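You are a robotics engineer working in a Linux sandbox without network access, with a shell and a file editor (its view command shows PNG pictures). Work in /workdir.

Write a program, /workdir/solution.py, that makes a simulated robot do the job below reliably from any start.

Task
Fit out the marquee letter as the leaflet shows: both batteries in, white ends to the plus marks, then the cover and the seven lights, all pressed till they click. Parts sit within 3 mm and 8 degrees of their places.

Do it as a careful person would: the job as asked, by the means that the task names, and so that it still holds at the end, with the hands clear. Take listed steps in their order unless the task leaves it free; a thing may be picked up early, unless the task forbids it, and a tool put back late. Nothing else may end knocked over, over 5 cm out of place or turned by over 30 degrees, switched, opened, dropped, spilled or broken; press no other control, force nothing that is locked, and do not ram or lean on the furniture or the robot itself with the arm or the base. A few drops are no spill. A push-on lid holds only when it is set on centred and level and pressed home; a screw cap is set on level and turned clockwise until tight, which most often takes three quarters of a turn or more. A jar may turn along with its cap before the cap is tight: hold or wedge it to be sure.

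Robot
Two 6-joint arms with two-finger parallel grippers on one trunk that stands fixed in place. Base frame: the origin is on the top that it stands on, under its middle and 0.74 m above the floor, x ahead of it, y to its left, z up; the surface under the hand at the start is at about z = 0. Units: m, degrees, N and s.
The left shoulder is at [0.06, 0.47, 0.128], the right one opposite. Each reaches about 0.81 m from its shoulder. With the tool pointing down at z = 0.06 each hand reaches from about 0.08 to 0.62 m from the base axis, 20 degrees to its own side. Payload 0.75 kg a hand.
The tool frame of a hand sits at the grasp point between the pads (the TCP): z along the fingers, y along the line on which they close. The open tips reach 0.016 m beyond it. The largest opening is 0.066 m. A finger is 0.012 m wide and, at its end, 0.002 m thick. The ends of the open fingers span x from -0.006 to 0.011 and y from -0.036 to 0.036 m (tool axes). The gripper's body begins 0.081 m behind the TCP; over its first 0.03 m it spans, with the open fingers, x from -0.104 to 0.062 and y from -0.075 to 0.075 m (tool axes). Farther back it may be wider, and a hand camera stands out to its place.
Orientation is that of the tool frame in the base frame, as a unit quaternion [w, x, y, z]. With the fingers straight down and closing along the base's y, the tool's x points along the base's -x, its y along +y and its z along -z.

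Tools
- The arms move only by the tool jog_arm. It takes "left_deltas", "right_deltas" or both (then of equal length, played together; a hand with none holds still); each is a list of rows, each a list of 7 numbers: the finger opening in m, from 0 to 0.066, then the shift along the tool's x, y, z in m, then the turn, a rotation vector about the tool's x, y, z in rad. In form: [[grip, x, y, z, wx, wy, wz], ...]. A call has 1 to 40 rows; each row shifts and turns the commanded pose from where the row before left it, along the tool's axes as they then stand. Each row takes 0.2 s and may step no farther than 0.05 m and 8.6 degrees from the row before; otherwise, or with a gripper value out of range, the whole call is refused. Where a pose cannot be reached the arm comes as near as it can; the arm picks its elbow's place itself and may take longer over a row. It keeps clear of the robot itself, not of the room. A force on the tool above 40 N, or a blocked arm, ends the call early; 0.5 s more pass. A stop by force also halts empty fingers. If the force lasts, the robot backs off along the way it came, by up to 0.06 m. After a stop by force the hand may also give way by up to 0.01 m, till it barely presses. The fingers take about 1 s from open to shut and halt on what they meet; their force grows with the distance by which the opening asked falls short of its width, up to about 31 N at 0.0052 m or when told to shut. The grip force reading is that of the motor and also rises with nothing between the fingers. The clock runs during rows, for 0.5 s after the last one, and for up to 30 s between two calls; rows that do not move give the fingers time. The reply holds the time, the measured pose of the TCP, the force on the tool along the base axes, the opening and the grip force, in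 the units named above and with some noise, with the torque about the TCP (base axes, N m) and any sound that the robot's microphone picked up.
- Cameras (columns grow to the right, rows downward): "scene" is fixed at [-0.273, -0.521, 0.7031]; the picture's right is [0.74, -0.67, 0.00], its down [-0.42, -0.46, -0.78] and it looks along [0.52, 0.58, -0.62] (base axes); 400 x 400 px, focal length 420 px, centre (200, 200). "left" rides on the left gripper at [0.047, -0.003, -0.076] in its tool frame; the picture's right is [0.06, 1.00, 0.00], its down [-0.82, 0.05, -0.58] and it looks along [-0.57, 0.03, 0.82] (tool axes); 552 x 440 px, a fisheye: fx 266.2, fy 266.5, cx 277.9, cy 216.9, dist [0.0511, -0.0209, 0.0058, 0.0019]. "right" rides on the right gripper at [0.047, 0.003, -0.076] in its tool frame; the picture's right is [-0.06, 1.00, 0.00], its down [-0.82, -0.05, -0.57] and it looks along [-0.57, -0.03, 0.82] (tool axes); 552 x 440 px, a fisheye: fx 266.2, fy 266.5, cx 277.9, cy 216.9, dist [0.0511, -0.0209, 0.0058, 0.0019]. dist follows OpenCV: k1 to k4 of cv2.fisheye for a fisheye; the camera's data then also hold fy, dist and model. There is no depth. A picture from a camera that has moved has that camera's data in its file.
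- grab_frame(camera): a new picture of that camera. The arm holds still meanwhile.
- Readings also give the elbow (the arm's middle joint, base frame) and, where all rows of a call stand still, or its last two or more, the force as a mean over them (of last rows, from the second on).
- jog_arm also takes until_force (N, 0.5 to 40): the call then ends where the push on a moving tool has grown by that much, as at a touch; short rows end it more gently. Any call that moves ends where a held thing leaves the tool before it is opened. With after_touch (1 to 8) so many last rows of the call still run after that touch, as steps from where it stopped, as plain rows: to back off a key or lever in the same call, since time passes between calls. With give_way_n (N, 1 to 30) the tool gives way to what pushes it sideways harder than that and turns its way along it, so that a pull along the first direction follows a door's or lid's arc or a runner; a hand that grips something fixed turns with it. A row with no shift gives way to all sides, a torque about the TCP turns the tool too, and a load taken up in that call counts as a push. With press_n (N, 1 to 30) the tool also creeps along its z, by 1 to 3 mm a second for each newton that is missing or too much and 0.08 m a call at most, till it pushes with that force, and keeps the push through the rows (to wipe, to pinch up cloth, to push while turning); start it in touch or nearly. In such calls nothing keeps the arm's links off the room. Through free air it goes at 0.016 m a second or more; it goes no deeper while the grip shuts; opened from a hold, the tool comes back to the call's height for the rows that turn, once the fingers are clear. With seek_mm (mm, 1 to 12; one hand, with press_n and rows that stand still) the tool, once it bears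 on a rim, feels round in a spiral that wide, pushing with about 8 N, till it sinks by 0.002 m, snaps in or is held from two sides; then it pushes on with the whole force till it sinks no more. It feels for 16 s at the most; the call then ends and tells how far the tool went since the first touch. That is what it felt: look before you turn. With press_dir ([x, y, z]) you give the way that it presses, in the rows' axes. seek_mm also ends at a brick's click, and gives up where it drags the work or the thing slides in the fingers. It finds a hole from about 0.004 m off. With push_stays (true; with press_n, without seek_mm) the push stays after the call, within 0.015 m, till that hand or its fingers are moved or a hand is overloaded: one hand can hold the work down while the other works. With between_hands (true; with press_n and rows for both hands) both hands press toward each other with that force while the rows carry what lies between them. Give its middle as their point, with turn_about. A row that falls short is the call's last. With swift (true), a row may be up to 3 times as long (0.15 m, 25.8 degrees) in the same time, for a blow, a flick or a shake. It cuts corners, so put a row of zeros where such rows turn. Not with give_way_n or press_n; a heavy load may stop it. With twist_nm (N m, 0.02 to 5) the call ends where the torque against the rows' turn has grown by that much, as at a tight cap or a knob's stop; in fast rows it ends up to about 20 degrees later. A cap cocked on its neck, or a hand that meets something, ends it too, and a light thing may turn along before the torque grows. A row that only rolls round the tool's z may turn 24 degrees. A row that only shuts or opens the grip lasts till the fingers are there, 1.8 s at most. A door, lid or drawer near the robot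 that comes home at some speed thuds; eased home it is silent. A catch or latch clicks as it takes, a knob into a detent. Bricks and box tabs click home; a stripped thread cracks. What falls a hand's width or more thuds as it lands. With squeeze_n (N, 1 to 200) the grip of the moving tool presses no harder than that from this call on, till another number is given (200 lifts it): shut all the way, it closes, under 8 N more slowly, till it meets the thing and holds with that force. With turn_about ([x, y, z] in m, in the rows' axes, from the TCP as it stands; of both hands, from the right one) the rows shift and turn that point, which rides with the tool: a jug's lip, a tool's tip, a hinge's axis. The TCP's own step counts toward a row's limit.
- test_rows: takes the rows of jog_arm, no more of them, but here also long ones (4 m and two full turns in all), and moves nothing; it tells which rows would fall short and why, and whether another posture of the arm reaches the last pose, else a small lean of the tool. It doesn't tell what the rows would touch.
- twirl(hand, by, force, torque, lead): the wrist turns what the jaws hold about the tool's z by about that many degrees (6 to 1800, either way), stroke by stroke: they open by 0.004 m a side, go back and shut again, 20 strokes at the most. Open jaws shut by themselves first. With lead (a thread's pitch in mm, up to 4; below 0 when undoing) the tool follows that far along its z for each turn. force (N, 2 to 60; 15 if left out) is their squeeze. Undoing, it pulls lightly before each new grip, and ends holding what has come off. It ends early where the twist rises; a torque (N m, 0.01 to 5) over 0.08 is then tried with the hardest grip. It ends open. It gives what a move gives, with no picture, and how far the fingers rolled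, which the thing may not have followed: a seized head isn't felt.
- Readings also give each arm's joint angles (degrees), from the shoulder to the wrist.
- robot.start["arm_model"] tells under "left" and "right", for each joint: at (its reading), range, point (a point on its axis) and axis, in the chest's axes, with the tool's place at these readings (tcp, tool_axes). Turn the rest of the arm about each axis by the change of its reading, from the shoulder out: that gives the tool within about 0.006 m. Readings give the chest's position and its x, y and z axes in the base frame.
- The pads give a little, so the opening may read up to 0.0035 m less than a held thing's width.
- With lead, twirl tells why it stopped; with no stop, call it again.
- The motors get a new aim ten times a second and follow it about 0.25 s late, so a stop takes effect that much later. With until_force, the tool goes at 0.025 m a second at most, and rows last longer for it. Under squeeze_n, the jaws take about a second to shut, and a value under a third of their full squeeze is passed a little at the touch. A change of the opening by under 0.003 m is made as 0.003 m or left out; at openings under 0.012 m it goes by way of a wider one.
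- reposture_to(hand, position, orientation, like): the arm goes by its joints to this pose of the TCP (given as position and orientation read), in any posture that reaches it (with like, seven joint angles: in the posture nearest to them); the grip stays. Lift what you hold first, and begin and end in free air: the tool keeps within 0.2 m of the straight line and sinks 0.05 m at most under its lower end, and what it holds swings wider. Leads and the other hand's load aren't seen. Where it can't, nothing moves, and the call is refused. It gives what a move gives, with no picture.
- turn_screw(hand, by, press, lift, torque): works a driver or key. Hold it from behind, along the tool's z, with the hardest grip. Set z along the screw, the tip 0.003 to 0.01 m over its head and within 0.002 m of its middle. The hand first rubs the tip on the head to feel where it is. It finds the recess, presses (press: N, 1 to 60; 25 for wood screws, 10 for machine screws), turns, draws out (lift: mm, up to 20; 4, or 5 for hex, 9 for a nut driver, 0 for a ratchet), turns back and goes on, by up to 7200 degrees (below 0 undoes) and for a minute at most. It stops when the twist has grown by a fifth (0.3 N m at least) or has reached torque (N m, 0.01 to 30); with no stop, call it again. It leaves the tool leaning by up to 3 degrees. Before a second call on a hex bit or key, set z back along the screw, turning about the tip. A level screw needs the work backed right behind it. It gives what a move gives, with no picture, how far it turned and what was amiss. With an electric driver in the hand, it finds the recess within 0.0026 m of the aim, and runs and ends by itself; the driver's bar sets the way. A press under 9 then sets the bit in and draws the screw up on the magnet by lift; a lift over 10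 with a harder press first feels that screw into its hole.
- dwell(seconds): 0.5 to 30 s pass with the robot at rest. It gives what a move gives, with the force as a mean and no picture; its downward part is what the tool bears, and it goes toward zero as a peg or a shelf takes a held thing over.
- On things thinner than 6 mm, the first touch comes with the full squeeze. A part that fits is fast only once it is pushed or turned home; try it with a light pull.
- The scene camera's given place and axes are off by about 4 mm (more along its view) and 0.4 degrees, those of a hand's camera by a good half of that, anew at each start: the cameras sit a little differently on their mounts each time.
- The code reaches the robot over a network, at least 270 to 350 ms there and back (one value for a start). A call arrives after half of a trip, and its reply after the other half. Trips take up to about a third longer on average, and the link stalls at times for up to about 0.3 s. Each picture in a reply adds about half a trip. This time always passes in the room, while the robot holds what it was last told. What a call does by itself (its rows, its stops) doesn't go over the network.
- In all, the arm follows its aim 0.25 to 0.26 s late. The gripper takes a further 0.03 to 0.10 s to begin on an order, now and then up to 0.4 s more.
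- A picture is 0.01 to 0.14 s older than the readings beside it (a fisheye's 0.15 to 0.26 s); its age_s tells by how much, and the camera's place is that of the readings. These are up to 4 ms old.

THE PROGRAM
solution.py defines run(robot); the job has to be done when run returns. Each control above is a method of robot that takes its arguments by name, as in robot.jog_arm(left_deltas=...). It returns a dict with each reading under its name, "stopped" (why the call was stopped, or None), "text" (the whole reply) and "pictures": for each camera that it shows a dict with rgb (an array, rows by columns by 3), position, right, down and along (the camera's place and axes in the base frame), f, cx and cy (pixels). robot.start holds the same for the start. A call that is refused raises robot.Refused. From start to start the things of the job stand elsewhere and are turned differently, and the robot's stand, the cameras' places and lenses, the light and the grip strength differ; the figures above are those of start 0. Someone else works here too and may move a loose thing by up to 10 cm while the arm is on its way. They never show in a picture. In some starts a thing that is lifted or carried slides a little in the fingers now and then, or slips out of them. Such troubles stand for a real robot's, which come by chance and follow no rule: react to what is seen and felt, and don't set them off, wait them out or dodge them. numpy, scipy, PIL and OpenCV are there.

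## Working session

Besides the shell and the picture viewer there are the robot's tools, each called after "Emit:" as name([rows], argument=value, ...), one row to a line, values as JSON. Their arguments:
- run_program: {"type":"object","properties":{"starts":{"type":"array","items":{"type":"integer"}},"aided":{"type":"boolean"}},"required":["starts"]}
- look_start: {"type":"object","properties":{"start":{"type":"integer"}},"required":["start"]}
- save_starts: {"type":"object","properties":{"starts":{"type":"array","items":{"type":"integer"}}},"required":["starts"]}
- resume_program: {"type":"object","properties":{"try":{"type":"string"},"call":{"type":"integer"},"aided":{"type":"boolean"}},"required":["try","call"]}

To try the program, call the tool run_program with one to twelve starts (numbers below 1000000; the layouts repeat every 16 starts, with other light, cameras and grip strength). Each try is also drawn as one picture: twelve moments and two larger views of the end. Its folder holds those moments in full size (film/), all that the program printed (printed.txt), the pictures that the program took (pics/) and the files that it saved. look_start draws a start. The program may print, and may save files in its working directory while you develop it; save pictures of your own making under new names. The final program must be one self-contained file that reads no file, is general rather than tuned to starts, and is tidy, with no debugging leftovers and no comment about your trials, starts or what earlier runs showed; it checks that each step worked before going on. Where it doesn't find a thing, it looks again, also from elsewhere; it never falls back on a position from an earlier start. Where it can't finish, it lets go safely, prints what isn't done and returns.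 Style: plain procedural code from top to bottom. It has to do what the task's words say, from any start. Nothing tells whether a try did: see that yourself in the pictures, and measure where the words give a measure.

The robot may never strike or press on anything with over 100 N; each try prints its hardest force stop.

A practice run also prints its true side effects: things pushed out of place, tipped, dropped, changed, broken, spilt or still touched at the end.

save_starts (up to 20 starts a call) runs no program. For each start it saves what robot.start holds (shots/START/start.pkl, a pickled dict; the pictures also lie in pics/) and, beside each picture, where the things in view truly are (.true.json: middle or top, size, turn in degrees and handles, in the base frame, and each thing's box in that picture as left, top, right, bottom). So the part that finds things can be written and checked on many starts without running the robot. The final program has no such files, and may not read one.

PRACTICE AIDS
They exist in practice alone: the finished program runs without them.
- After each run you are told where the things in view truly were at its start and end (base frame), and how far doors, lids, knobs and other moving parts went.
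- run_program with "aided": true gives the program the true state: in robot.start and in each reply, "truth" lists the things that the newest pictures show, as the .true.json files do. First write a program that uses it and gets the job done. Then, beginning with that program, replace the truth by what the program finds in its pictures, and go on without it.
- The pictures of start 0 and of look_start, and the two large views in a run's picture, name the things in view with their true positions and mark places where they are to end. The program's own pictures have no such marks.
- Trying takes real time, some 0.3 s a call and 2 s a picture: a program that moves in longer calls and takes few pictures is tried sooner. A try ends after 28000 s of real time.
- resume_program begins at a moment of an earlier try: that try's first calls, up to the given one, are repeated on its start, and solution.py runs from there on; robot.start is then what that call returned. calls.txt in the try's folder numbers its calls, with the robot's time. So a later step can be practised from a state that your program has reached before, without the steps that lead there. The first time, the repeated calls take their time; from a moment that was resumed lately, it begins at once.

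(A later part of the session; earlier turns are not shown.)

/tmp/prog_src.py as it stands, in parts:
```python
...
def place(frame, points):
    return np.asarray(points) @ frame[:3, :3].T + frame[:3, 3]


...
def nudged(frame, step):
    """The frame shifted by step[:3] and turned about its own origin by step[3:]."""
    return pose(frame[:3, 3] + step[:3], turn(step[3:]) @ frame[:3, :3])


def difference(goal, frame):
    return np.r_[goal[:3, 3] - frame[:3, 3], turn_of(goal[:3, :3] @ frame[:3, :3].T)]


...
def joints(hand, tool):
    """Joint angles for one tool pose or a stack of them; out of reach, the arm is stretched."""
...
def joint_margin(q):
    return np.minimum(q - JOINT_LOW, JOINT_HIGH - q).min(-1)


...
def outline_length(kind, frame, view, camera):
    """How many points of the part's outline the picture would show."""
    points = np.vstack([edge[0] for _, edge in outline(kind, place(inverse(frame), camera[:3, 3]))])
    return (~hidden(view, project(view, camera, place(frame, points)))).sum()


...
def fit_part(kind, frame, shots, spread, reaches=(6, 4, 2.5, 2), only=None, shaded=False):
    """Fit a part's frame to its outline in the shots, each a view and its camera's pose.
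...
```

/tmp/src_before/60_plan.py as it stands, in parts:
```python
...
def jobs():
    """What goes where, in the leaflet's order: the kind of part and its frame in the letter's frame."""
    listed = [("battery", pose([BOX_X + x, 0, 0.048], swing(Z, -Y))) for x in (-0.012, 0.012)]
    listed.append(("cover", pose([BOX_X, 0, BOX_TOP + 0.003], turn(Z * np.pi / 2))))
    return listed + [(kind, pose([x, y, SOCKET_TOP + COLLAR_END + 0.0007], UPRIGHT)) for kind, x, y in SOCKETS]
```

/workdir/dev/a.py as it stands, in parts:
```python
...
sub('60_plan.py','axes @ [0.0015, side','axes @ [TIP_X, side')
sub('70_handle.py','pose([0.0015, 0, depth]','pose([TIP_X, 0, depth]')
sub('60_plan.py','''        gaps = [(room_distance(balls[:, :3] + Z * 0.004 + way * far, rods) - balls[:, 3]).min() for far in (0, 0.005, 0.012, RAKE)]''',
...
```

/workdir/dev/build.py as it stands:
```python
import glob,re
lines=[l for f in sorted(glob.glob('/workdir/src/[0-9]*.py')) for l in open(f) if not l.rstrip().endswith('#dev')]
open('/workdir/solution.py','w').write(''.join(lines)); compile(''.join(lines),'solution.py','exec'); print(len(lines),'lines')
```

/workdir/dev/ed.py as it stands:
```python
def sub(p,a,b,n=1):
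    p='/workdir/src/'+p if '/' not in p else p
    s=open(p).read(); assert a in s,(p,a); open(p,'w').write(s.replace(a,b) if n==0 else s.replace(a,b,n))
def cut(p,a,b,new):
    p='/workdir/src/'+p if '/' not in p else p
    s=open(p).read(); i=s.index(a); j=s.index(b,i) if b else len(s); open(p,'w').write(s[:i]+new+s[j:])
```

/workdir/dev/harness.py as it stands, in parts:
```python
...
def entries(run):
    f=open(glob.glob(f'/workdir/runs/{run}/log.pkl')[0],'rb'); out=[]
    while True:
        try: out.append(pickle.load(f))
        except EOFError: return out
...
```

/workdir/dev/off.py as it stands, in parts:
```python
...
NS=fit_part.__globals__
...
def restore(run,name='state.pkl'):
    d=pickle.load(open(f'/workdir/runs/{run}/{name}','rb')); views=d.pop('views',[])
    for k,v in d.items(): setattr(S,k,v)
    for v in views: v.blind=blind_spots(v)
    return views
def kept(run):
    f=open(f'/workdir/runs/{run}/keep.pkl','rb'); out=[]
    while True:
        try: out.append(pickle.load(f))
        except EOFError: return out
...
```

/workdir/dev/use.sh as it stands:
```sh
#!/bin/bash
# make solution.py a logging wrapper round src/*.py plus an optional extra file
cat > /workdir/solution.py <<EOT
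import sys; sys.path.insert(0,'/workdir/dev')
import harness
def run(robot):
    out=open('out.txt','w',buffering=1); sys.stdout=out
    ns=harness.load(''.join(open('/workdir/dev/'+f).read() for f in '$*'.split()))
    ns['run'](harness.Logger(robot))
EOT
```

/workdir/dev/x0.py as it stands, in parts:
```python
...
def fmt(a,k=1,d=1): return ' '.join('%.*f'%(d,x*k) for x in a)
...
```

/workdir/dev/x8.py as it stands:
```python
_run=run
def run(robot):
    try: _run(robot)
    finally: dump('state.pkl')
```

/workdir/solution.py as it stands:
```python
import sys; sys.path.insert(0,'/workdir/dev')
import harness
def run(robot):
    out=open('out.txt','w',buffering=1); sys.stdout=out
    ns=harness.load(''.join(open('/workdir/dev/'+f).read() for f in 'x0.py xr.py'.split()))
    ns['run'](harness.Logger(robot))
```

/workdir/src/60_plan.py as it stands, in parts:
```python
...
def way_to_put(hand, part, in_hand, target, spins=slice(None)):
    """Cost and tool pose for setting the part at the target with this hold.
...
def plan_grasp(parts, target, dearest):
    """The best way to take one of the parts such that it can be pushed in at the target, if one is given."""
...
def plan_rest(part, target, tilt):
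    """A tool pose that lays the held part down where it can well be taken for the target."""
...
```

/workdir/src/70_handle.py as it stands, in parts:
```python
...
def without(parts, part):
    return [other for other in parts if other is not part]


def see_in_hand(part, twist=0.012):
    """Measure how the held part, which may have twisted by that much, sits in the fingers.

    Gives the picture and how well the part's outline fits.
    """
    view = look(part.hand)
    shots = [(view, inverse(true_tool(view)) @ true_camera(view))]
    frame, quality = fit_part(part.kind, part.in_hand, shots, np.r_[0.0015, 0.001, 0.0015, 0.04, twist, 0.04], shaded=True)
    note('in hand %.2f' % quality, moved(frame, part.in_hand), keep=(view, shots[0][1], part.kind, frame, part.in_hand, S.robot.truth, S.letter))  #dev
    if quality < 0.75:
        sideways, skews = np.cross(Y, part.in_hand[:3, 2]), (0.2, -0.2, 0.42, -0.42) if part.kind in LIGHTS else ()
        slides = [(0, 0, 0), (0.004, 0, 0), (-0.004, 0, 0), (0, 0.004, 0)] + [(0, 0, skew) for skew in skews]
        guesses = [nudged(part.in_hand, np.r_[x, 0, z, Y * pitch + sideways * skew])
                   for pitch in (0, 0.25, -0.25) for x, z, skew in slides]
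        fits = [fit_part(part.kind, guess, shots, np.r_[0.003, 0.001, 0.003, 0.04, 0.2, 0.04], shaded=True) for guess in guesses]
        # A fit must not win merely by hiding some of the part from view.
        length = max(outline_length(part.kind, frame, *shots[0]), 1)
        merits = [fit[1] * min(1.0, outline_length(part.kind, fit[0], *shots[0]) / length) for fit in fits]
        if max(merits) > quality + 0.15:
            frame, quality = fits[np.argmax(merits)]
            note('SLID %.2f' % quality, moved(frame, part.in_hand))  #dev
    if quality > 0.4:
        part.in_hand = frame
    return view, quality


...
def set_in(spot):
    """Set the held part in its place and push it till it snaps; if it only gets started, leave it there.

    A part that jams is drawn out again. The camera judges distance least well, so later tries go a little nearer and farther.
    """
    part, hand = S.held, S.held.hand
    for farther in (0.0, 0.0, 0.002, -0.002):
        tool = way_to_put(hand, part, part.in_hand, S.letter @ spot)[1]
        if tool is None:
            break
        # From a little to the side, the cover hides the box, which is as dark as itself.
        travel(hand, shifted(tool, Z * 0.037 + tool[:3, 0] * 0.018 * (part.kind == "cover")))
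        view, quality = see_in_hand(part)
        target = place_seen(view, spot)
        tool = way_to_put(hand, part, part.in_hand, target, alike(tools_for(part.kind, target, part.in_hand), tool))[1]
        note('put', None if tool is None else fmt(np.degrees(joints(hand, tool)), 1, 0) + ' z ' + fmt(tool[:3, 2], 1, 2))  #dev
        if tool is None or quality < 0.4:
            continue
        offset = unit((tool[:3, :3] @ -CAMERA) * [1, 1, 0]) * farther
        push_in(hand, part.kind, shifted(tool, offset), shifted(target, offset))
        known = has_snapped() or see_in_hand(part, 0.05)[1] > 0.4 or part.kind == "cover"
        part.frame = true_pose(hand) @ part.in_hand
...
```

```bash
cd /workdir && cat > dev/t_pivot.py <<'E'
import sys; sys.path.insert(0,'/workdir/dev')
from off import *
import glob,re
from multiprocessing import Pool
NS['note']=lambda *a,**k:None
def one(k):
    view,rel,kind,frame,prev=k[:5]; shots=[(view,rel)]
    f0,q=fit_part(kind,prev,shots,np.r_[0.0015,0.001,0.0015,0.04,0.012,0.04],shaded=True)
    G=[nudged(f0,np.r_[0,0,0,Y*p]) for p in (0,0.13,-0.13,0.25,-0.25)]
    fits=[fit_part(kind,g,shots,np.r_[0.003,0.001,0.003,0.04,0.2,0.04],shaded=True) for g in G]
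    L=max(outline_length(kind,f0,*shots[0]),1); m=[f[1]*min(1,outline_length(kind,f[0],*shots[0])/L) for f in fits]
    f=fits[int(np.argmax(m))][0]
    return q,max(m)-q,np.degrees(difference(f,f0)[4]),norm(place(f,Z*STEM_END)-place(f0,Z*STEM_END))*1000
def runone(run):
    K=kept(run); out=[]; kind=None
    for l in open('/workdir/runs/%s/out.txt'%run):
        w=l.split()
        if l.startswith('====='): kind=w[1]; n=0
        elif l.startswith('in hand'): last=int(w[-1][1:]); slid=False
        elif l.startswith('SLID'): slid=True
        elif l.startswith('push') and kind in LIGHTS and 'snap' in l and not slid and n==0: out.append(one(K[last])); n=1
    return out
if __name__=='__main__':
    for run,i in (('049_start102',1),('049_start102',3),('048_start117',1),('049_start102',6),('032_start102',24)): print(run,i,np.round(one(kept(run)[i]),2))
    runs=[r.split('/')[-1] for p in ('023','032') for r in sorted(glob.glob('/workdir/runs/%s_*'%p))]
    A=np.array(sum(Pool(4).map(runone,runs),[])); print(len(A),'gain pct',np.percentile(A[:,1],[50,80,90,95,99]).round(2),'pitch',A[:,2].mean().round(1),A[:,2].std().round(1))
    for g in (0.03,0.05,0.08):
        m=A[:,1]>g; print(g,m.sum(),'of them >6deg',(abs(A[m,2])>6).sum(),'pitch',A[m,2].round(0),)
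E
time python dev/t_pivot.py
```

```text
049_start102 1 [ 0.74  0.11 12.04  4.01]
049_start102 3 [ 0.62  0.14 13.28  4.07]
048_start117 1 [ 0.5   0.27 10.2   3.99]
049_start102 6 [ 0.85  0.03 -1.69  0.07]
032_start102 24 [0.6  0.04 1.48 0.48]
167 gain pct [0.03 0.05 0.08 0.08 0.12] pitch -0.8 4.4
0.03 51 of them >6deg 10 pitch [  1.  -1.  -1. -13.  -2.  -1.  -4. -16.  11.   1. -14.  -6. -13.   4.   6.  -3.   1.   1. -15.   5.   2.   1.   3.  -1.  -2.  -0.   6.   2. -14.   3.   1.   3.  -3.  -0.  -6. -22.   2.   3.   3.
   1.   2.   2.   6.   0.   1.  -1. -14.   1.   2.   2.   3.]
0.05 46 of them >6deg 8 pitch [  1.  -1.  -1.  -2.  -4. -16.  11.   1. -14.  -6. -13.   4.   6.  -3.   1.   5.   2.   1.   3.  -1.  -2.  -0.   6.   2. -14.   3.   1.   3.  -3.  -0.  -6. -22.   2.   3.   3.   1.   2.   6.   0.
   1.  -1. -14.   1.   2.   2.   3.]
0.08 9 of them >6deg 2 pitch [-14.   4.   6.   5.   2.  -6. -22.  -1.   2.]
real	0m11.523s
user	0m20.766s
sys	0m0.931s
```

```bash
cd /workdir && python - <<'E'
import sys; sys.path.insert(0,'dev')
from ed import *
sub('70_handle.py','''def see_in_hand(part, twist=0.012):
    """Measure how the held part, which may have twisted by that much, sits in the fingers.

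    Gives the picture and how well the part's outline fits.
    """''','''def see_in_hand(part, twist=0.012, lead=0.15):
    """Measure how the held part, which may have twisted by that much, sits in the fingers.

    It is taken to have slid or swung farther if its outline then fits better by the lead. Gives the picture and the fit.
    """''')
sub('70_handle.py','if quality < 0.75:','if quality + lead < 0.9:')
sub('70_handle.py','if max(merits) > quality + 0.15:','if max(merits) > quality + lead:')
sub('70_handle.py','for farther in (0.0, 0.0, 0.002, -0.002):','for attempt, farther in enumerate((0.0, 0.0, 0.002, -0.002)):')
sub('70_handle.py','''        view, quality = see_in_hand(part)
        target''','''        view, quality = see_in_hand(part, lead=0.08 if attempt and part.kind in LIGHTS else 0.15)
        target''')
E
cat > dev/t_bat.py <<'E'
import sys; sys.path.insert(0,'/workdir/dev')
from off import *
import glob,time
from multiprocessing import Pool
NS['note']=lambda *a,**k:None
def one(run):
    f='survey%d.pkl'%min(int(f.split('survey')[1][:-4]) for f in glob.glob('/workdir/runs/%s/survey*'%run)); restore(run,f); out=[]
    for job in S.jobs[:2]:
        T=S.letter@job.spot; mine=[p for p in S.parts if p.kind=='battery']; b=plan_grasp(mine,T,GOOD_COST); tag=''
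        if b is None:
            b=plan_grasp(mine,None,np.inf); p=b.part; p.hand=b.hand; p.in_hand=b.in_hand; S.parts=without(S.parts,p); tool=plan_rest(p,T); tag='RE '
            p.frame=tool@p.in_hand; b=plan_grasp([p],T,GOOD_COST)
        if b is None: out.append(tag+'NONE'); break
        tool=way_to_put(b.hand,b.part,b.in_hand,T)[1]
        out.append('%s%s %.1f z[%s] m%.0f'%(tag,b.hand[0],b.cost,fmt(tool[:3,2],1,2),np.degrees(joint_margin(joints(b.hand,tool)))))
        S.parts=[q for q in S.parts if q is not b.part]; job.done=True
    return int(run.split('start')[1])%16,run,' | '.join(out)
runs={}
for r in sorted(glob.glob('/workdir/runs/02[234]_*')+glob.glob('/workdir/runs/032_*')): runs[int(r.split('start')[1])%16]=r.split('/')[-1]
for l in sorted(Pool(4).map(one,list(runs.values()))): print(*l)
E
python dev/t_bat.py
```

```text
multiprocessing.pool.RemoteTraceback: 
"""
Traceback (most recent call last):
  File "/workdir/dev/t_bat.py", line 11, in one
    b=plan_grasp(mine,None,np.inf); p=b.part; p.hand=b.hand; p.in_hand=b.in_hand; S.parts=without(S.parts,p); tool=plan_rest(p,T); tag='RE '
                                                                                                                   ~~~~~~~~~^^^^^
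TypeError: plan_rest() missing 1 required positional argument: 'tilt'
"""

The above exception was the direct cause of the following exception:

Traceback (most recent call last):
  File "/workdir/dev/t_bat.py", line 20, in <module>
    for l in sorted(Pool(4).map(one,list(runs.values()))): print(*l)
                    ~~~~~~~~~~~^^^^^^^^^^^^^^^^^^^^^^^^^
TypeError: plan_rest() missing 1 required positional argument: 'tilt'
```

```bash
cd /workdir && sed -i 's/plan_rest(p,T)/plan_rest(p,T,0.0)/' dev/t_bat.py && python dev/t_bat.py 2>&1 | tail -20
```

```text
0 032_start96 l 1.7 z[-0.17 0.00 -0.98] m33 | l 1.7 z[0.17 -0.00 -0.98] m36
1 032_start97 l 1.7 z[-0.17 -0.00 -0.98] m33 | l 1.7 z[0.17 0.00 -0.98] m35
2 032_start98 l 2.2 z[-0.17 0.00 -0.98] m12 | l 2.5 z[0.17 -0.00 -0.98] m20
3 032_start99 l 1.6 z[-0.17 0.00 -0.98] m31 | RE l 1.6 z[0.17 -0.00 -0.98] m34
4 032_start100 l 1.7 z[-0.17 -0.00 -0.98] m44 | l 2.3 z[0.17 0.00 -0.98] m46
5 032_start101 l 1.7 z[-0.17 0.00 -0.98] m22 | l 3.3 z[0.17 -0.00 -0.98] m25
6 032_start102 l 1.8 z[-0.17 0.00 -0.98] m22 | l 1.8 z[0.17 -0.00 -0.98] m25
7 032_start103 l 1.7 z[-0.17 0.00 -0.98] m24 | l 4.3 z[0.17 -0.00 -0.98] m26
8 032_start104 l 1.7 z[-0.17 0.00 -0.98] m44 | l 1.7 z[0.17 -0.00 -0.98] m46
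9 032_start105 l 1.6 z[-0.17 0.00 -0.98] m48 | l 1.7 z[0.17 -0.00 -0.98] m44
10 032_start106 l 1.6 z[-0.17 -0.00 -0.98] m33 | l 4.1 z[0.17 0.00 -0.98] m36
11 023_start59 l 1.7 z[-0.17 0.00 -0.98] m35 | RE l 1.9 z[0.17 -0.00 -0.98] m37
12 024_start76 l 1.6 z[-0.17 0.00 -0.98] m36 | l 2.8 z[0.17 -0.00 -0.98] m38
13 023_start61 l 1.7 z[-0.17 -0.00 -0.98] m44 | l 1.8 z[0.17 0.00 -0.98] m46
14 023_start62 l 1.7 z[-0.17 0.00 -0.98] m44 | l 1.8 z[0.17 -0.00 -0.98] m46
15 032_start95 l 1.6 z[-0.17 -0.00 -0.98] m37 | l 1.6 z[0.17 0.00 -0.98] m41
```

```bash
cd /workdir && python dev/build.py && python dev/lint.py | grep -v "undefined set() unread set()" ; cp solution.py dev/solution_next.py; dev/use.sh x0.py x8.py
```

```text
1712 lines
unused ['run']
cover_outline undefined set() unread {'kind'} shadows set()
S set() longest 130
```

Emit:
run_program(starts=[114,117,91,102,130,133,123,124])

```text
start 114: the program ran to its end; ended at 1029 s after 516 calls; force stops 0; side effects: none; picture: runs/050_start114/film.png
truly, at the start (base frame, m): purple battery middle [0.188, 0.187, 0.007], turned -100.0 degrees; purple battery middle [0.337, 0.087, 0.018], turned 68.0 degrees; battery cover middle [0.412, 0.108, 0.021], turned 31.0 degrees; yellow globe light middle [0.243, -0.151, 0.02], turned -86.0 degrees; yellow globe light middle [0.329, -0.251, 0.032], turned -90.0 degrees; yellow globe light middle [0.254, -0.253, 0.02], turned 142.0 degrees; yellow globe light middle [0.176, -0.298, 0.009], turned -141.0 degrees; green globe light middle [0.201, -0.179, 0.015], turned 164.0 degrees; green globe light middle [0.231, -0.227, 0.02], turned 7.0 degrees; blue globe light middle [0.366, -0.209, 0.02], turned 149.0 degrees; red marquee letter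 middle [0.342, -0.05, 0.034], turned -90.0 degrees; marquee work board middle [0.343, -0.05, 0.012], turned -90.0 degrees; marquee leaflet middle [0.617, -0.023, 0.133], turned -94.0 degrees
truly, at the end (base frame, m): battery cover middle [0.26, -0.05, 0.06], turned 89.0 degrees; yellow globe light middle [0.316, -0.103, 0.055], turned 35.0 degrees; yellow globe light middle [0.436, 0.003, 0.055], turned 4.0 degrees; yellow globe light middle [0.436, -0.103, 0.055], turned -145.0 degrees; yellow globe light middle [0.317, 0.003, 0.055], turned -20.0 degrees; green globe light middle [0.376, -0.103, 0.055], turned -96.0 degrees; green globe light middle [0.376, 0.003, 0.055], turned -112.0 degrees; blue globe light middle [0.376, -0.05, 0.055], turned -116.0 degrees

start 117: the program ran to its end; ended at 874 s after 463 calls; force stops 0; side effects: none; picture: runs/050_start117/film.png
truly, at the start (base frame, m): purple battery middle [0.078, 0.177, 0.007], turned 90.0 degrees; purple battery middle [0.251, 0.192, 0.018], turned 43.0 degrees; battery cover middle [0.369, 0.112, 0.021], turned -136.0 degrees; yellow globe light middle [0.235, -0.2, 0.032], turned -90.0 degrees; yellow globe light middle [0.305, -0.168, 0.02], turned -155.0 degrees; yellow globe light middle [0.139, -0.237, 0.009], turned -178.0 degrees; yellow globe light middle [0.212, -0.401, 0.009], turned -32.0 degrees; green globe light middle [0.264, -0.335, 0.02], turned 95.0 degrees; green globe light middle [0.183, -0.22, 0.02], turned -91.0 degrees; blue globe light middle [0.374, -0.196, 0.02], turned -38.0 degrees; red marquee letter middle [0.292, -0.05, 0.034], turned -90.0 degrees; marquee work board middle [0.293, -0.05, 0.012], turned -90.0 degrees; marquee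 leaflet middle [0.57, -0.015, 0.133], turned -86.0 degrees
truly, at the end (base frame, m): battery cover middle [0.21, -0.049, 0.06], turned 90.0 degrees; yellow globe light middle [0.387, 0.003, 0.055], turned -2.0 degrees; yellow globe light middle [0.387, -0.103, 0.055], turned -145.0 degrees; yellow globe light middle [0.266, -0.103, 0.055], turned 14.0 degrees; yellow globe light middle [0.266, 0.003, 0.055], turned -35.0 degrees; green globe light middle [0.327, 0.003, 0.055], turned -114.0 degrees; green globe light middle [0.326, -0.102, 0.055], turned -86.0 degrees; blue globe light middle [0.326, -0.05, 0.055], turned -134.0 degrees

start 91: the program ran to its end; ended at 1054 s after 577 calls; force stops 1, the hardest at 46 N; side effects: none; picture: runs/050_start91/film.png
truly, at the start (base frame, m): purple battery middle [0.173, 0.185, 0.022], turned -90.0 degrees; purple battery middle [0.233, 0.211, 0.018], turned -50.0 degrees; battery cover middle [0.331, 0.174, 0.021], turned 66.0 degrees; yellow globe light middle [0.121, -0.15, 0.02], turned 135.0 degrees; yellow globe light middle [0.273, -0.153, 0.02], turned -69.0 degrees; yellow globe light middle [0.132, -0.217, 0.02], turned -178.0 degrees; yellow globe light middle [0.19, -0.353, 0.009], turned -79.0 degrees; green globe light middle [0.302, -0.237, 0.02], turned -88.0 degrees; green globe light middle [0.294, -0.354, 0.009], turned 53.0 degrees; blue globe light middle [0.328, -0.127, 0.02], turned 68.0 degrees; red marquee letter middle [0.242, 0.0, 0.034], turned -90.0 degrees; marquee work board middle [0.243, 0.0, 0.012], turned -90.0 degrees; marquee leaflet middle [0.516, 0.06, 0.133], turned -92.0 degrees
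truly, at the end (base frame, m): battery cover middle [0.16, 0.0, 0.06], turned 90.0 degrees; yellow globe light middle [0.337, -0.052, 0.055], turned -85.0 degrees; yellow globe light middle [0.216, 0.053, 0.055], turned -98.0 degrees; yellow globe light middle [0.336, 0.054, 0.055], turned -95.0 degrees; yellow globe light middle [0.216, -0.053, 0.055], turned 167.0 degrees; green globe light middle [0.277, -0.052, 0.055], turned -84.0 degrees; green globe light middle [0.276, 0.054, 0.055], turned 73.0 degrees; blue globe light middle [0.276, 0.0, 0.055], turned -74.0 degrees

start 102: the program ran to its end; ended at 839 s after 452 calls; force stops 0; side effects: none; picture: runs/050_start102/film.png
truly, at the start (base frame, m): purple battery middle [0.11, 0.243, 0.007], turned 38.0 degrees; purple battery middle [0.233, 0.199, 0.018], turned -145.0 degrees; battery cover middle [0.386, 0.12, 0.021], turned -58.0 degrees; yellow globe light middle [0.235, -0.2, 0.032], turned -90.0 degrees; yellow globe light middle [0.344, -0.257, 0.02], turned -2.0 degrees; yellow globe light middle [0.198, -0.231, 0.02], turned 73.0 degrees; yellow globe light middle [0.222, -0.398, 0.009], turned -124.0 degrees; green globe light middle [0.235, -0.234, 0.032], turned -90.0 degrees; green globe light middle [0.265, -0.379, 0.009], turned -139.0 degrees; blue globe light middle [0.377, -0.179, 0.02], turned 51.0 degrees; red marquee letter middle [0.292, -0.05, 0.034], turned -90.0 degrees; marquee work board middle [0.293, -0.05, 0.012], turned -90.0 degrees; marquee leaflet middle [0.554, -0.014, 0.133], turned -94.0 degrees
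truly, at the end (base frame, m): battery cover middle [0.21, -0.049, 0.06], turned -91.0 degrees; yellow globe light middle [0.386, 0.002, 0.055], turned -33.0 degrees; yellow globe light middle [0.266, -0.102, 0.056], turned -151.0 degrees; yellow globe light middle [0.267, 0.003, 0.055], turned -75.0 degrees; yellow globe light middle [0.386, -0.104, 0.055], turned -115.0 degrees; green globe light middle [0.326, 0.003, 0.055], turned -119.0 degrees; green globe light middle [0.326, -0.103, 0.055], turned 166.0 degrees; blue globe light middle [0.326, -0.05, 0.055], turned -135.0 degrees

start 130: the program ran to its end; ended at 1165 s after 598 calls; force stops 0; side effects: none; picture: runs/050_start130/film.png
truly, at the start (base frame, m): purple battery middle [0.188, 0.187, 0.007], turned -100.0 degrees; purple battery middle [0.337, 0.087, 0.018], turned 68.0 degrees; battery cover middle [0.412, 0.108, 0.021], turned 31.0 degrees; yellow globe light middle [0.243, -0.151, 0.02], turned -86.0 degrees; yellow globe light middle [0.329, -0.251, 0.032], turned -90.0 degrees; yellow globe light middle [0.254, -0.253, 0.02], turned 142.0 degrees; yellow globe light middle [0.176, -0.298, 0.009], turned -141.0 degrees; green globe light middle [0.201, -0.179, 0.015], turned 164.0 degrees; green globe light middle [0.231, -0.227, 0.02], turned 7.0 degrees; blue globe light middle [0.366, -0.209, 0.02], turned 149.0 degrees; red marquee letter middle [0.342, -0.05, 0.034], turned -90.0 degrees; marquee work board middle [0.343, -0.05, 0.012], turned -90.0 degrees; marquee leaflet middle [0.617, -0.023, 0.133], turned -94.0 degrees
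truly, at the end (base frame, m): battery cover middle [0.26, -0.049, 0.06], turned 90.0 degrees; yellow globe light middle [0.316, -0.102, 0.055], turned 24.0 degrees; yellow globe light middle [0.436, 0.003, 0.055], turned 23.0 degrees; yellow globe light middle [0.436, -0.103, 0.055], turned -175.0 degrees; yellow globe light middle [0.316, 0.004, 0.055], turned -28.0 degrees; green globe light middle [0.376, 0.003, 0.055], turned -124.0 degrees; green globe light middle [0.376, -0.103, 0.055], turned -176.0 degrees; blue globe light middle [0.376, -0.05, 0.055], turned -116.0 degrees

start 133: the program ran to its end; ended at 890 s after 479 calls; force stops 0; side effects: none; picture: runs/050_start133/film.png
truly, at the start (base frame, m): purple battery middle [0.078, 0.177, 0.007], turned 90.0 degrees; purple battery middle [0.251, 0.192, 0.018], turned 43.0 degrees; battery cover middle [0.369, 0.112, 0.021], turned -136.0 degrees; yellow globe light middle [0.235, -0.2, 0.032], turned -90.0 degrees; yellow globe light middle [0.305, -0.168, 0.02], turned -155.0 degrees; yellow globe light middle [0.139, -0.237, 0.009], turned -178.0 degrees; yellow globe light middle [0.212, -0.401, 0.009], turned -32.0 degrees; green globe light middle [0.264, -0.335, 0.02], turned 95.0 degrees; green globe light middle [0.183, -0.22, 0.02], turned -91.0 degrees; blue globe light middle [0.374, -0.196, 0.02], turned -38.0 degrees; red marquee letter middle [0.292, -0.05, 0.034], turned -90.0 degrees; marquee work board middle [0.293, -0.05, 0.012], turned -90.0 degrees; marquee leaflet middle [0.57, -0.015, 0.133], turned -86.0 degrees
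truly, at the end (base frame, m): battery cover middle [0.21, -0.05, 0.06], turned 89.0 degrees; yellow globe light middle [0.386, 0.002, 0.055], turned -19.0 degrees; yellow globe light middle [0.385, -0.104, 0.055], turned -87.0 degrees; yellow globe light middle [0.265, -0.103, 0.055], turned 115.0 degrees; yellow globe light middle [0.266, 0.003, 0.056], turned 24.0 degrees; green globe light middle [0.326, 0.002, 0.055], turned -115.0 degrees; green globe light middle [0.325, -0.104, 0.056], turned -88.0 degrees; blue globe light middle [0.326, -0.051, 0.055], turned -125.0 degrees

start 123: the program ran to its end; ended at 952 s after 485 calls; force stops 0; side effects: none; picture: runs/050_start123/film.png
truly, at the start (base frame, m): purple battery middle [0.173, 0.185, 0.022], turned -90.0 degrees; purple battery middle [0.233, 0.211, 0.018], turned -50.0 degrees; battery cover middle [0.331, 0.174, 0.021], turned 66.0 degrees; yellow globe light middle [0.121, -0.15, 0.02], turned 135.0 degrees; yellow globe light middle [0.273, -0.153, 0.02], turned -69.0 degrees; yellow globe light middle [0.132, -0.217, 0.02], turned -178.0 degrees; yellow globe light middle [0.19, -0.353, 0.009], turned -79.0 degrees; green globe light middle [0.302, -0.237, 0.02], turned -88.0 degrees; green globe light middle [0.294, -0.354, 0.009], turned 53.0 degrees; blue globe light middle [0.328, -0.127, 0.02], turned 68.0 degrees; red marquee letter middle [0.242, 0.0, 0.034], turned -90.0 degrees; marquee work board middle [0.243, 0.0, 0.012], turned -90.0 degrees; marquee leaflet middle [0.516, 0.06, 0.133], turned -92.0 degrees
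truly, at the end (base frame, m): battery cover middle [0.16, 0.0, 0.06], turned 90.0 degrees; yellow globe light middle [0.336, -0.053, 0.055], turned -66.0 degrees; yellow globe light middle [0.216, 0.053, 0.055], turned -145.0 degrees; yellow globe light middle [0.336, 0.053, 0.055], turned -94.0 degrees; yellow globe light middle [0.216, -0.052, 0.055], turned -105.0 degrees; green globe light middle [0.276, -0.053, 0.055], turned -86.0 degrees; green globe light middle [0.276, 0.053, 0.055], turned 76.0 degrees; blue globe light middle [0.276, 0.001, 0.056], turned -83.0 degrees

start 124: the program ran to its end; ended at 940 s after 476 calls; force stops 0; side effects: none; picture: runs/050_start124/film.png
truly, at the start (base frame, m): purple battery middle [0.139, 0.218, 0.018], turned -10.0 degrees; purple battery middle [0.088, -0.089, 0.007], turned 62.0 degrees; battery cover middle [0.331, 0.153, 0.021], turned 89.0 degrees; yellow globe light middle [0.283, -0.278, 0.02], turned -60.0 degrees; yellow globe light middle [0.314, -0.127, 0.02], turned -2.0 degrees; yellow globe light middle [0.07, -0.188, 0.009], turned 125.0 degrees; yellow globe light middle [0.11, -0.269, 0.019], turned -138.0 degrees; green globe light middle [0.227, -0.294, 0.02], turned -80.0 degrees; green globe light middle [0.186, -0.123, 0.02], turned 28.0 degrees; blue globe light middle [0.287, -0.222, 0.02], turned -58.0 degrees; marquee leaflet middle [0.523, 0.054, 0.133], turned -88.0 degrees; red marquee letter middle [0.242, 0.0, 0.034], turned -90.0 degrees; marquee work board middle [0.243, 0.0, 0.012], turned -90.0 degrees
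truly, at the end (base frame, m): battery cover middle [0.16, -0.001, 0.06], turned 90.0 degrees; yellow globe light middle [0.216, 0.052, 0.055], turned -105.0 degrees; yellow globe light middle [0.217, -0.054, 0.056], turned -146.0 degrees; yellow globe light middle [0.336, -0.054, 0.055], turned -165.0 degrees; yellow globe light middle [0.336, 0.052, 0.055], turned -93.0 degrees; green globe light middle [0.276, 0.052, 0.055], turned -97.0 degrees; green globe light middle [0.276, -0.054, 0.055], turned -125.0 degrees; blue globe light middle [0.276, -0.001, 0.055], turned -106.0 degrees
```

```bash
cd /workdir && python dev/sum.py 050; grep -h "^ease" runs/050*/out.txt | tr '\n' ';'
```

```text
050_start102 {S10} batL+ batL+ covL+ bluR+ greR+ greR+ yelR+ yelR+ yelR+ yelR[x 9.1:16]+<all parts are fitted> 
050_start114 {S10} batL~{call 74 None left hand out of reach, approached as far }+ batL+ covL+ bluR+ greR+(seated 0.41 1.4 0.5 0 k19) greR(re)<the green light did not stay where it was laid>{S5} greR+ yelR+ yelR+ yelR(re) yelR+ yelR(re)~ yelL+<all parts are fitted> 
050_start117 {S10} batL+ batL+ covL+ bluR+ greR+ greR+ yelR+ yelR+ yelR+ yelR(re) yelR+<all parts are fitted> 
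050_start123 {S10} batL+ batL(re) batL+ covL+ bluR~~+ greR+ greR+ yelR+ yelR+ yelR+ yelR(re) yelR+<all parts are fitted> 
050_start124 {S10} batL+ batL+ covL+ bluR+ greR+ greR(re) greR+ yelR+ yelR~[x 9.3:16]+ yelR+ yelR+<all parts are fitted> 
050_start130 {S10} batL~ batL+(seated 0.96 3.8 1.1 2 k6) batL+ covL+ bluR+ greR(re)<the green light did not stay where it was laid>{S6} greR+ greR+ yelR[x 8.5:14]+ yelR+ yelR(re)~ yelR+ rakR<no yellow light could be gripped where it lay>{S1} yelR+<all parts are fitted> 
050_start133 {S10} batL+ batL+ covL+ bluR+ greR+ greR+ yelR+ yelR[x 7.9:17]+ yelR+ yelR(re) yelR+<all parts are fitted> 
050_start91 {S10} batL+ batL(re) batL+ covL+ bluR+ greR+ greR+ yelR+ yelR+ yelR+ yelR(re)~<the yellow light did not stay where it was laid>{S1} yelR{call 511 stopped in row 3 (right hand): the force on th}<the yellow light slipped out of the fingers>{S1} preR[x -0.7:32]<all parts are fitted> 
ease -0.6 1.7 0.3;ease 0.0 0.1 0.2;ease 0.0 0.1 0.1;ease 0.0 0.1 -0.1;ease -0.4 1.0 0.1;ease -0.2 0.3 0.2;ease -0.1 1.1 0.2;ease 0.1 0.4 0.1;ease -0.5 1.8 0.1;ease -0.2 0.9 0.1;ease -0.2 1.4 0.6;ease -0.1 0.2 0.0;ease -0.8 1.4 1.0;ease -0.2 1.1 0.7;ease -0.4 1.5 0.1;ease -0.3 1.3 0.3;
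```

```bash
cd /workdir && tail -32 runs/050_start91/out.txt | cut -c1-230; echo; sed -n '/===== battery/,/===== cover/p' runs/050_start114/out.txt | cut -c1-200 | head -14;  echo; sed -n '/===== battery/,/===== cover/p' runs/050_start130/out.txt | cut -c1-200 | head -26
```

```text
in hand 0.35 [-0.5 -0.2 0.5 | -0.1 0.1 0.3] k40
SLID 0.60 [-1.7 1.0 2.5 | 0.0 25.9 1.0]
rest 360 3.3183728130631622
approach 6 -0.1 -0.7 -0.3 a0.2
refit 0.20 [1.4 1.2 0.4 | 0.0 0.0 -0.4] k41
the yellow light did not stay where it was laid
survey [('yel', '331 -156 22')]
===== yellow right cost 3.6 direct call 467
refit 0.96 [0.2 -0.4 -0.6 | -0.1 -0.0 -0.2] k42
approach 8 -0.1 0.7 0.7 a0.4
grip 19.2
in hand 0.93 [-1.1 1.1 0.5 | 0.2 -0.1 -0.3] k43
in hand 0.78 [-0.2 0.3 -0.2 | 0.6 -0.1 -0.9] k44
local [0.1 0.3 -0.2 | 0.0 0.1 -0.1]
put 81 7 134 -117 28 140 z 0.52 0.64 -0.57
approach 7 -0.4 -0.0 0.1 a0.7
  !! call 511 stopped in row 3 (right hand): the force on the tool passed its limit at 46 N (the readings are from after the stop); the commanded pose is now the measured one stopped in row 3 (right hand): the force on the tool pa
the yellow light slipped out of the fingers
survey [('yel', '217 -54 66')]
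===== press right call 541
local [0.9 -0.2 -0.4 | 0.2 0.1 0.3]
approach 7 0.5 0.4 -0.7 a0.1
push 6.9:2 3.7:2 1.9:5 1.8:6 1.6:8 0.8:9 0.2:13 -0.1:14 -0.2:16 -0.3:18 -0.4:21 -0.3:21 -0.4:23 -0.5:24 -0.6:27 -0.6:33 -0.7:32 side -4.1 1.5 []
seated 0.93 0.9 0.3 0 k45
seated 0.85 0.3 0.7 1 k46
seated 0.91 0.6 0.2 0 k47
seated 0.81 0.9 1.0 3 k48
seated 0.84 0.8 -0.2 4 k49
seated 0.90 0.6 1.2 1 k50
seated 0.77 0.5 0.5 0 k51
seated 0.87 0.6 1.2 0 k52
all parts are fitted

===== battery left cost 2.2 direct call 60
refit 0.87 [0.3 -0.6 -0.5 | 0.5 -0.2 0.0] k0
approach 8 0.3 0.3 -1.3 a0.1
grip 12.9
in hand 0.43 [-0.3 -0.2 -0.1 | -0.0 0.4 0.1] k1
SLID 0.96 [1.3 -0.3 -1.9 | 0.0 4.5 0.3]
  !! call 74 None left hand out of reach, approached as far as the arm can: row 33 (row 33: the arm is stretched; short by 0.003
in hand 0.96 [0.0 0.1 0.1 | -0.0 0.4 -0.1] k2
local [0.8 -1.1 5.2 | -1.6 -0.7 -0.1]
put -67 58 29 -7 102 -157 z -0.17 0.09 -0.98
approach 6 -0.6 -0.5 0.8 a7.3
push 5.8:3 5.7:4 5.0:7 2.0:11 side 0.6 -0.4 ['snap']
ease 0.0 0.1 0.1
seated 0.96 0.3 -0.1 5 k3

===== battery left cost 2.2 direct call 61
refit 0.87 [-0.5 -0.5 -0.2 | 0.5 -0.2 -0.3] k0
approach 6 -0.6 0.1 -0.3 a0.1
grip 12.7
in hand 0.48 [-0.1 -0.2 -0.7 | -0.0 0.1 0.3] k1
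SLID 0.95 [2.2 -0.6 -2.9 | 0.0 6.3 0.2]
rest 252 2.7240145745001505
approach 7 0.6 -0.4 1.9 a0.3
refit 1.00 [-0.2 1.4 -1.2 | -0.5 0.3 0.0] k2
===== battery left cost 2.1 direct call 83
refit 1.00 [0.2 0.2 -0.3 | -0.3 0.2 0.1] k3
approach 8 0.0 0.3 -0.9 a0.2
grip 12.7
in hand 0.95 [0.0 -0.5 0.6 | 0.0 0.5 -0.2] k4
in hand 0.91 [-0.0 -0.0 0.0 | -0.0 0.5 0.3] k5
local [0.1 0.3 -0.4 | -0.0 -0.1 -0.1]
put -63 59 28 -18 103 -155 z -0.34 0.02 -0.94
approach 6 0.3 0.5 -0.9 a2.4
push 5.9:4 5.2:8 4.7:6 3.3:8 0.6:7 side 0.0 -1.1 ['snap']
ease -0.2 1.4 0.6
seated 0.96 3.8 1.1 2 k6
===== battery left cost 2.3 direct call 117
refit 0.88 [0.0 0.7 -0.6 | -0.1 0.0 0.2] k7
approach 8 0.7 -0.4 0.6 a0.3
grip 12.7
in hand 0.92 [0.0 -0.4 1.4 | 0.0 0.0 -0.4] k8
```

```bash
cd /workdir && python - <<'E'
import sys; sys.path.insert(0,'dev')
import harness, numpy as np
e=harness.entries('050_start91')
for i in range(490,515):
    n,kw,r=e[i]
    if n!='jog_arm': print(i,n); continue
    d=np.array(kw['right_deltas']); 
    print(i,len(d),(d[:,1:4].sum(0)*1000).round(1),np.degrees(d[:,4:].sum(0)).round(1),r['right_position'],r['right_contact_force'],r['right_gripper_width'],[l for l in r['text'].split('\n') if l.startswith('heard')])
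print(e[511][2]['text'][:420])
E
sed -n '/^def by_joints/,$p' src/40_room.py; grep -n "joint_margin\|clearance(" src/*.py | cut -c1-150
```

```text
490 3 [-7.2  0.1 -4. ] [-0.2 -0.9  0.4] [0.1992, -0.0558, 0.0827] [0.8, 4.5, -1.3] 0.0195 []
491 3 [ 9.2 -1.4  5.7] [ 0.5  0.9 -0.5] [0.1991, -0.0555, 0.0798] [0.1, -0.7, 4.0] 0.0195 []
492 3 [ 2.4 -0.1  1.7] [0. 0. 0.] [0.1994, -0.0549, 0.0786] [-1.7, -3.3, 6.5] 0.0195 []
493 3 [ 2.  -0.1  0.8] [-0.   0.2  0. ] [0.2001, -0.0539, 0.078] [-0.8, -1.2, 7.4] 0.0195 []
494 3 [ 2.6 -0.1  0.6] [-0.   0.4  0. ] [0.2004, -0.0536, 0.0771] [2.1, 2.3, 5.2] 0.0195 []
495 3 [ 2.5 -0.1  0.8] [-0.   0.3  0. ] [0.2006, -0.0534, 0.0767] [0.8, 0.0, 9.3] 0.0195 []
496 3 [ 2.6 -0.1  0.6] [-0.   0.4  0. ] [0.2007, -0.0534, 0.0765] [0.5, 1.3, 9.6] 0.0195 []
497 3 [ 2.7 -0.1  0.5] [-0.   0.4  0. ] [0.2005, -0.0536, 0.0764] [1.9, 2.7, 10.6] 0.0192 []
498 3 [ 2.7 -0.2  0.4] [-0.   0.4  0. ] [0.2007, -0.0533, 0.076] [1.5, 1.5, 12.9] 0.0192 []
499 3 [ 2.6 -0.1  0.6] [-0.   0.4  0. ] [0.2008, -0.0532, 0.0756] [1.4, 0.7, 13.9] 0.0192 []
500 3 [ 2.6 -0.1  0.6] [-0.   0.4  0. ] [0.2008, -0.0535, 0.0755] [2.5, 0.8, 13.9] 0.0192 []
501 3 [ 2.7 -0.2  0.5] [-0.   0.4  0. ] [0.2011, -0.0534, 0.0751] [1.1, 0.4, 16.7] 0.0192 []
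502 3 [ 2.6 -0.2  0.6] [-0.   0.4  0. ] [0.2012, -0.0532, 0.0749] [2.6, 1.8, 18.0] 0.0192 []
503 3 [ 2.6 -0.1  0.5] [-0.   0.4  0. ] [0.2012, -0.0533, 0.0748] [2.7, 2.7, 18.9] 0.0192 []
504 3 [ 2.7 -0.2  0.5] [-0.   0.4  0. ] [0.2016, -0.0539, 0.0741] [3.6, 2.0, 19.3] 0.0192 []
505 3 [ 2.6 -0.3  0.7] [0.  0.3 0. ] [0.2017, -0.0539, 0.074] [3.3, 2.2, 21.7] 0.0192 []
506 3 [ 2.7 -0.2  0.5] [-0.   0.4  0. ] [0.2018, -0.0542, 0.0737] [3.4, 2.4, 22.1] 0.0192 []
507 3 [ 2.7 -0.3  0.6] [-0.   0.4  0. ] [0.202, -0.0536, 0.0733] [4.5, 1.0, 24.8] 0.0192 []
508 3 [ 2.5 -0.1  0.6] [-0.   0.4  0. ] [0.2019, -0.0536, 0.0733] [4.0, 1.3, 25.0] 0.0192 []
509 3 [ 2.7 -0.2  0.4] [-0.   0.5  0. ] [0.2019, -0.0536, 0.0732] [4.4, 3.6, 25.5] 0.0192 []
510 3 [ 2.7 -0.2  0.5] [-0.   0.4  0. ] [0.2018, -0.0538, 0.0728] [5.0, 3.5, 25.9] 0.0192 []
511 3 [ 2.6 -0.3  0.6] [0.  0.4 0.1] [0.1913, -0.065, 0.0538] [-1.2, -2.4, -0.6] 0.0 ['heard: snap']
512 4 [0. 0. 0.] [0. 0. 0.] [0.1908, -0.0644, 0.0541] [0.4, -0.3, 0.1] 0.0 []
513 34 [-228.6  -57.5   37.4] [ 72.9  -5.5 154.9] [0.3613, -0.1451, 0.1502] [0.0, 0.5, 2.8] 0.0656 []
514 grab_frame
t: 931.1
left_position: [0.2649, 0.4645, 0.2358]
left_orientation: [-0.01, -0.004, 1.0, -0.029]
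left_contact_force: [-0.1, 0.9, 0.8]
left_mean force: [0.46, -0.3, -0.18]
left_wrist_torque: [0.01, -0.01, -0.01]
left_gripper_width: 0.0659
left_grip_force: 0.1
left_joint angles: [-1.7, -28.4, 0.0, 115.6, 3.3, 94.1, -1.1]
left_elbow: [-0.0299, 0.4671, 0.4199]
right_position: [0.1913, -0.065, 0.0538]
right_orientation: [0
def by_joints(hand, start, end):
    """Tool poses from one pose to another with all joints turning evenly."""
    first, last = joints(hand, start), joints(hand, end)
    count = int(max(abs(last - first).max() / 0.11, 1))
    while True:
        path = [chain(hand, first + (last - first) * i / count)[0] for i in range(count + 1)]
        if all(norm(step[:3]) < 0.03 and norm(step[3:]) < 0.125 for step in map(difference, path, path[1:])):
            return path[1:]
        count += 1 + count // 8


def route(hand, goal):
    """A clear way to the goal, as true tool poses: direct, over raised points or by a high one."""
    start, balls, rods = true_pose(hand), carried_balls(hand), room_rods() + other_arm(hand)
    margin = min(0.0, joint_margin(joints(hand, start)) - rad(1))
    ends = clearance(hand, np.array([start, goal]), balls, rods, margin)
    ways = [[start, goal]]
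    for rise in (0.04, 0.08, 0.13):
        ways += [[start, shifted(start, Z * rise), goal], [start, shifted(goal, Z * rise), goal],
                 [start, shifted(start, Z * rise), shifted(goal, Z * rise), goal]]
    for rise in (0.0, 0.05):
        for share in (0.5, 0.0, 1.0):
            waist, roll = (joints(hand, start) * (1 - share) + joints(hand, goal) * share)[[0, 5]]
            for posture in ((0, 80, 0, 100), (-25, 105, 0, 100), (10, 55, 0, 105)):
                high = chain(hand, np.r_[waist, rad(posture), roll])[0]
                ways.append([start, shifted(start, Z * rise), high, shifted(goal, Z * rise), goal])
    for wanted in (0.015, 0.006):
        for way in ways:
            path = [frame for a, b in zip(way, way[1:]) for frame in by_joints(hand, a, b)]
            points = np.array([frame[:3, 3] for frame in path])
            needed = np.minimum(wanted, np.minimum(*(gap - 0.002 + 0.15 * norm(points - end[:3, 3], axis=1)
                                                     for gap, end in zip(ends, (start, goal)))))
            if (clearance(hand, np.array(path), balls, rods, margin) > needed).all():
                return path
    return None


def travel(hand, goal, rest=3):
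    for _ in range(2):
        path = route(hand, goal)
        if path is None:
            raise Trouble("no clear way for the %s hand" % hand)
        readings = [reading_for(hand, frame) for frame in path]
        if not play(hand, straight(read_pose(hand), readings[0], 0.035) + readings[1:], rest):
            return
        back_off(hand, Z * 0.02)
    raise Trouble("the %s hand was stopped on its way" % hand)


def side_of(hand):
    return 1 if hand == "left" else -1


def park(hand):
    goal = pose([0.27, 0.47 * side_of(hand), 0.24], downward(0))
    if norm(true_pose(hand)[:3, 3] - goal[:3, 3]) > 0.03:
        travel(hand, goal, rest=0)


def viewpoints(hand, target, distances, pitches, rolls=(0,)):
    """Clear tool poses from which the hand's camera has the target just beyond the fingertips."""
    tools = np.array([pose(target - axes @ (CAMERA + distance * np.array([-0.3, 0, 0.95])), axes)
                      for axes in (downward(yaw, pitch, roll) for yaw in range(0, 360, 20) for pitch in pitches for roll in rolls)
                      for distance in distances])
    tools = tools[joint_margin(joints(hand, tools)) > rad(6)]
    if not len(tools):
        return tools
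    return tools[clearance(hand, tools, carried_balls(hand), room_rods() + other_arm(hand)) > 0.02]
src/10_base.py:114:def joint_margin(q):
src/40_room.py:119:def clearance(hand, tools, balls, rods, margin=0.0):
src/40_room.py:123:    usable = np.flatnonzero(joint_margin(q) > margin)
src/40_room.py:155:    margin = min(0.0, joint_margin(joints(hand, start)) - rad(1))
src/40_room.py:156:    ends = clearance(hand, np.array([start, goal]), balls, rods, margin)
src/40_room.py:173:            if (clearance(hand, np.array(path), balls, rods, margin) > needed).all():
src/40_room.py:205:    tools = tools[joint_margin(joints(hand, tools)) > rad(6)]
src/40_room.py:208:    return tools[clearance(hand, tools, carried_balls(hand), room_rods() + other_arm(hand)) > 0.02]
src/60_plan.py:51:    margin = joint_margin(q)
src/60_plan.py:70:    gaps = clearance(hand, stages.reshape(-1, 4, 4), hand_balls(opening), rods).reshape(6, -1)
src/60_plan.py:156:            free = np.minimum(*(clearance(hand, pose(way * far) @ tools, hand_balls(opening), rods)
```

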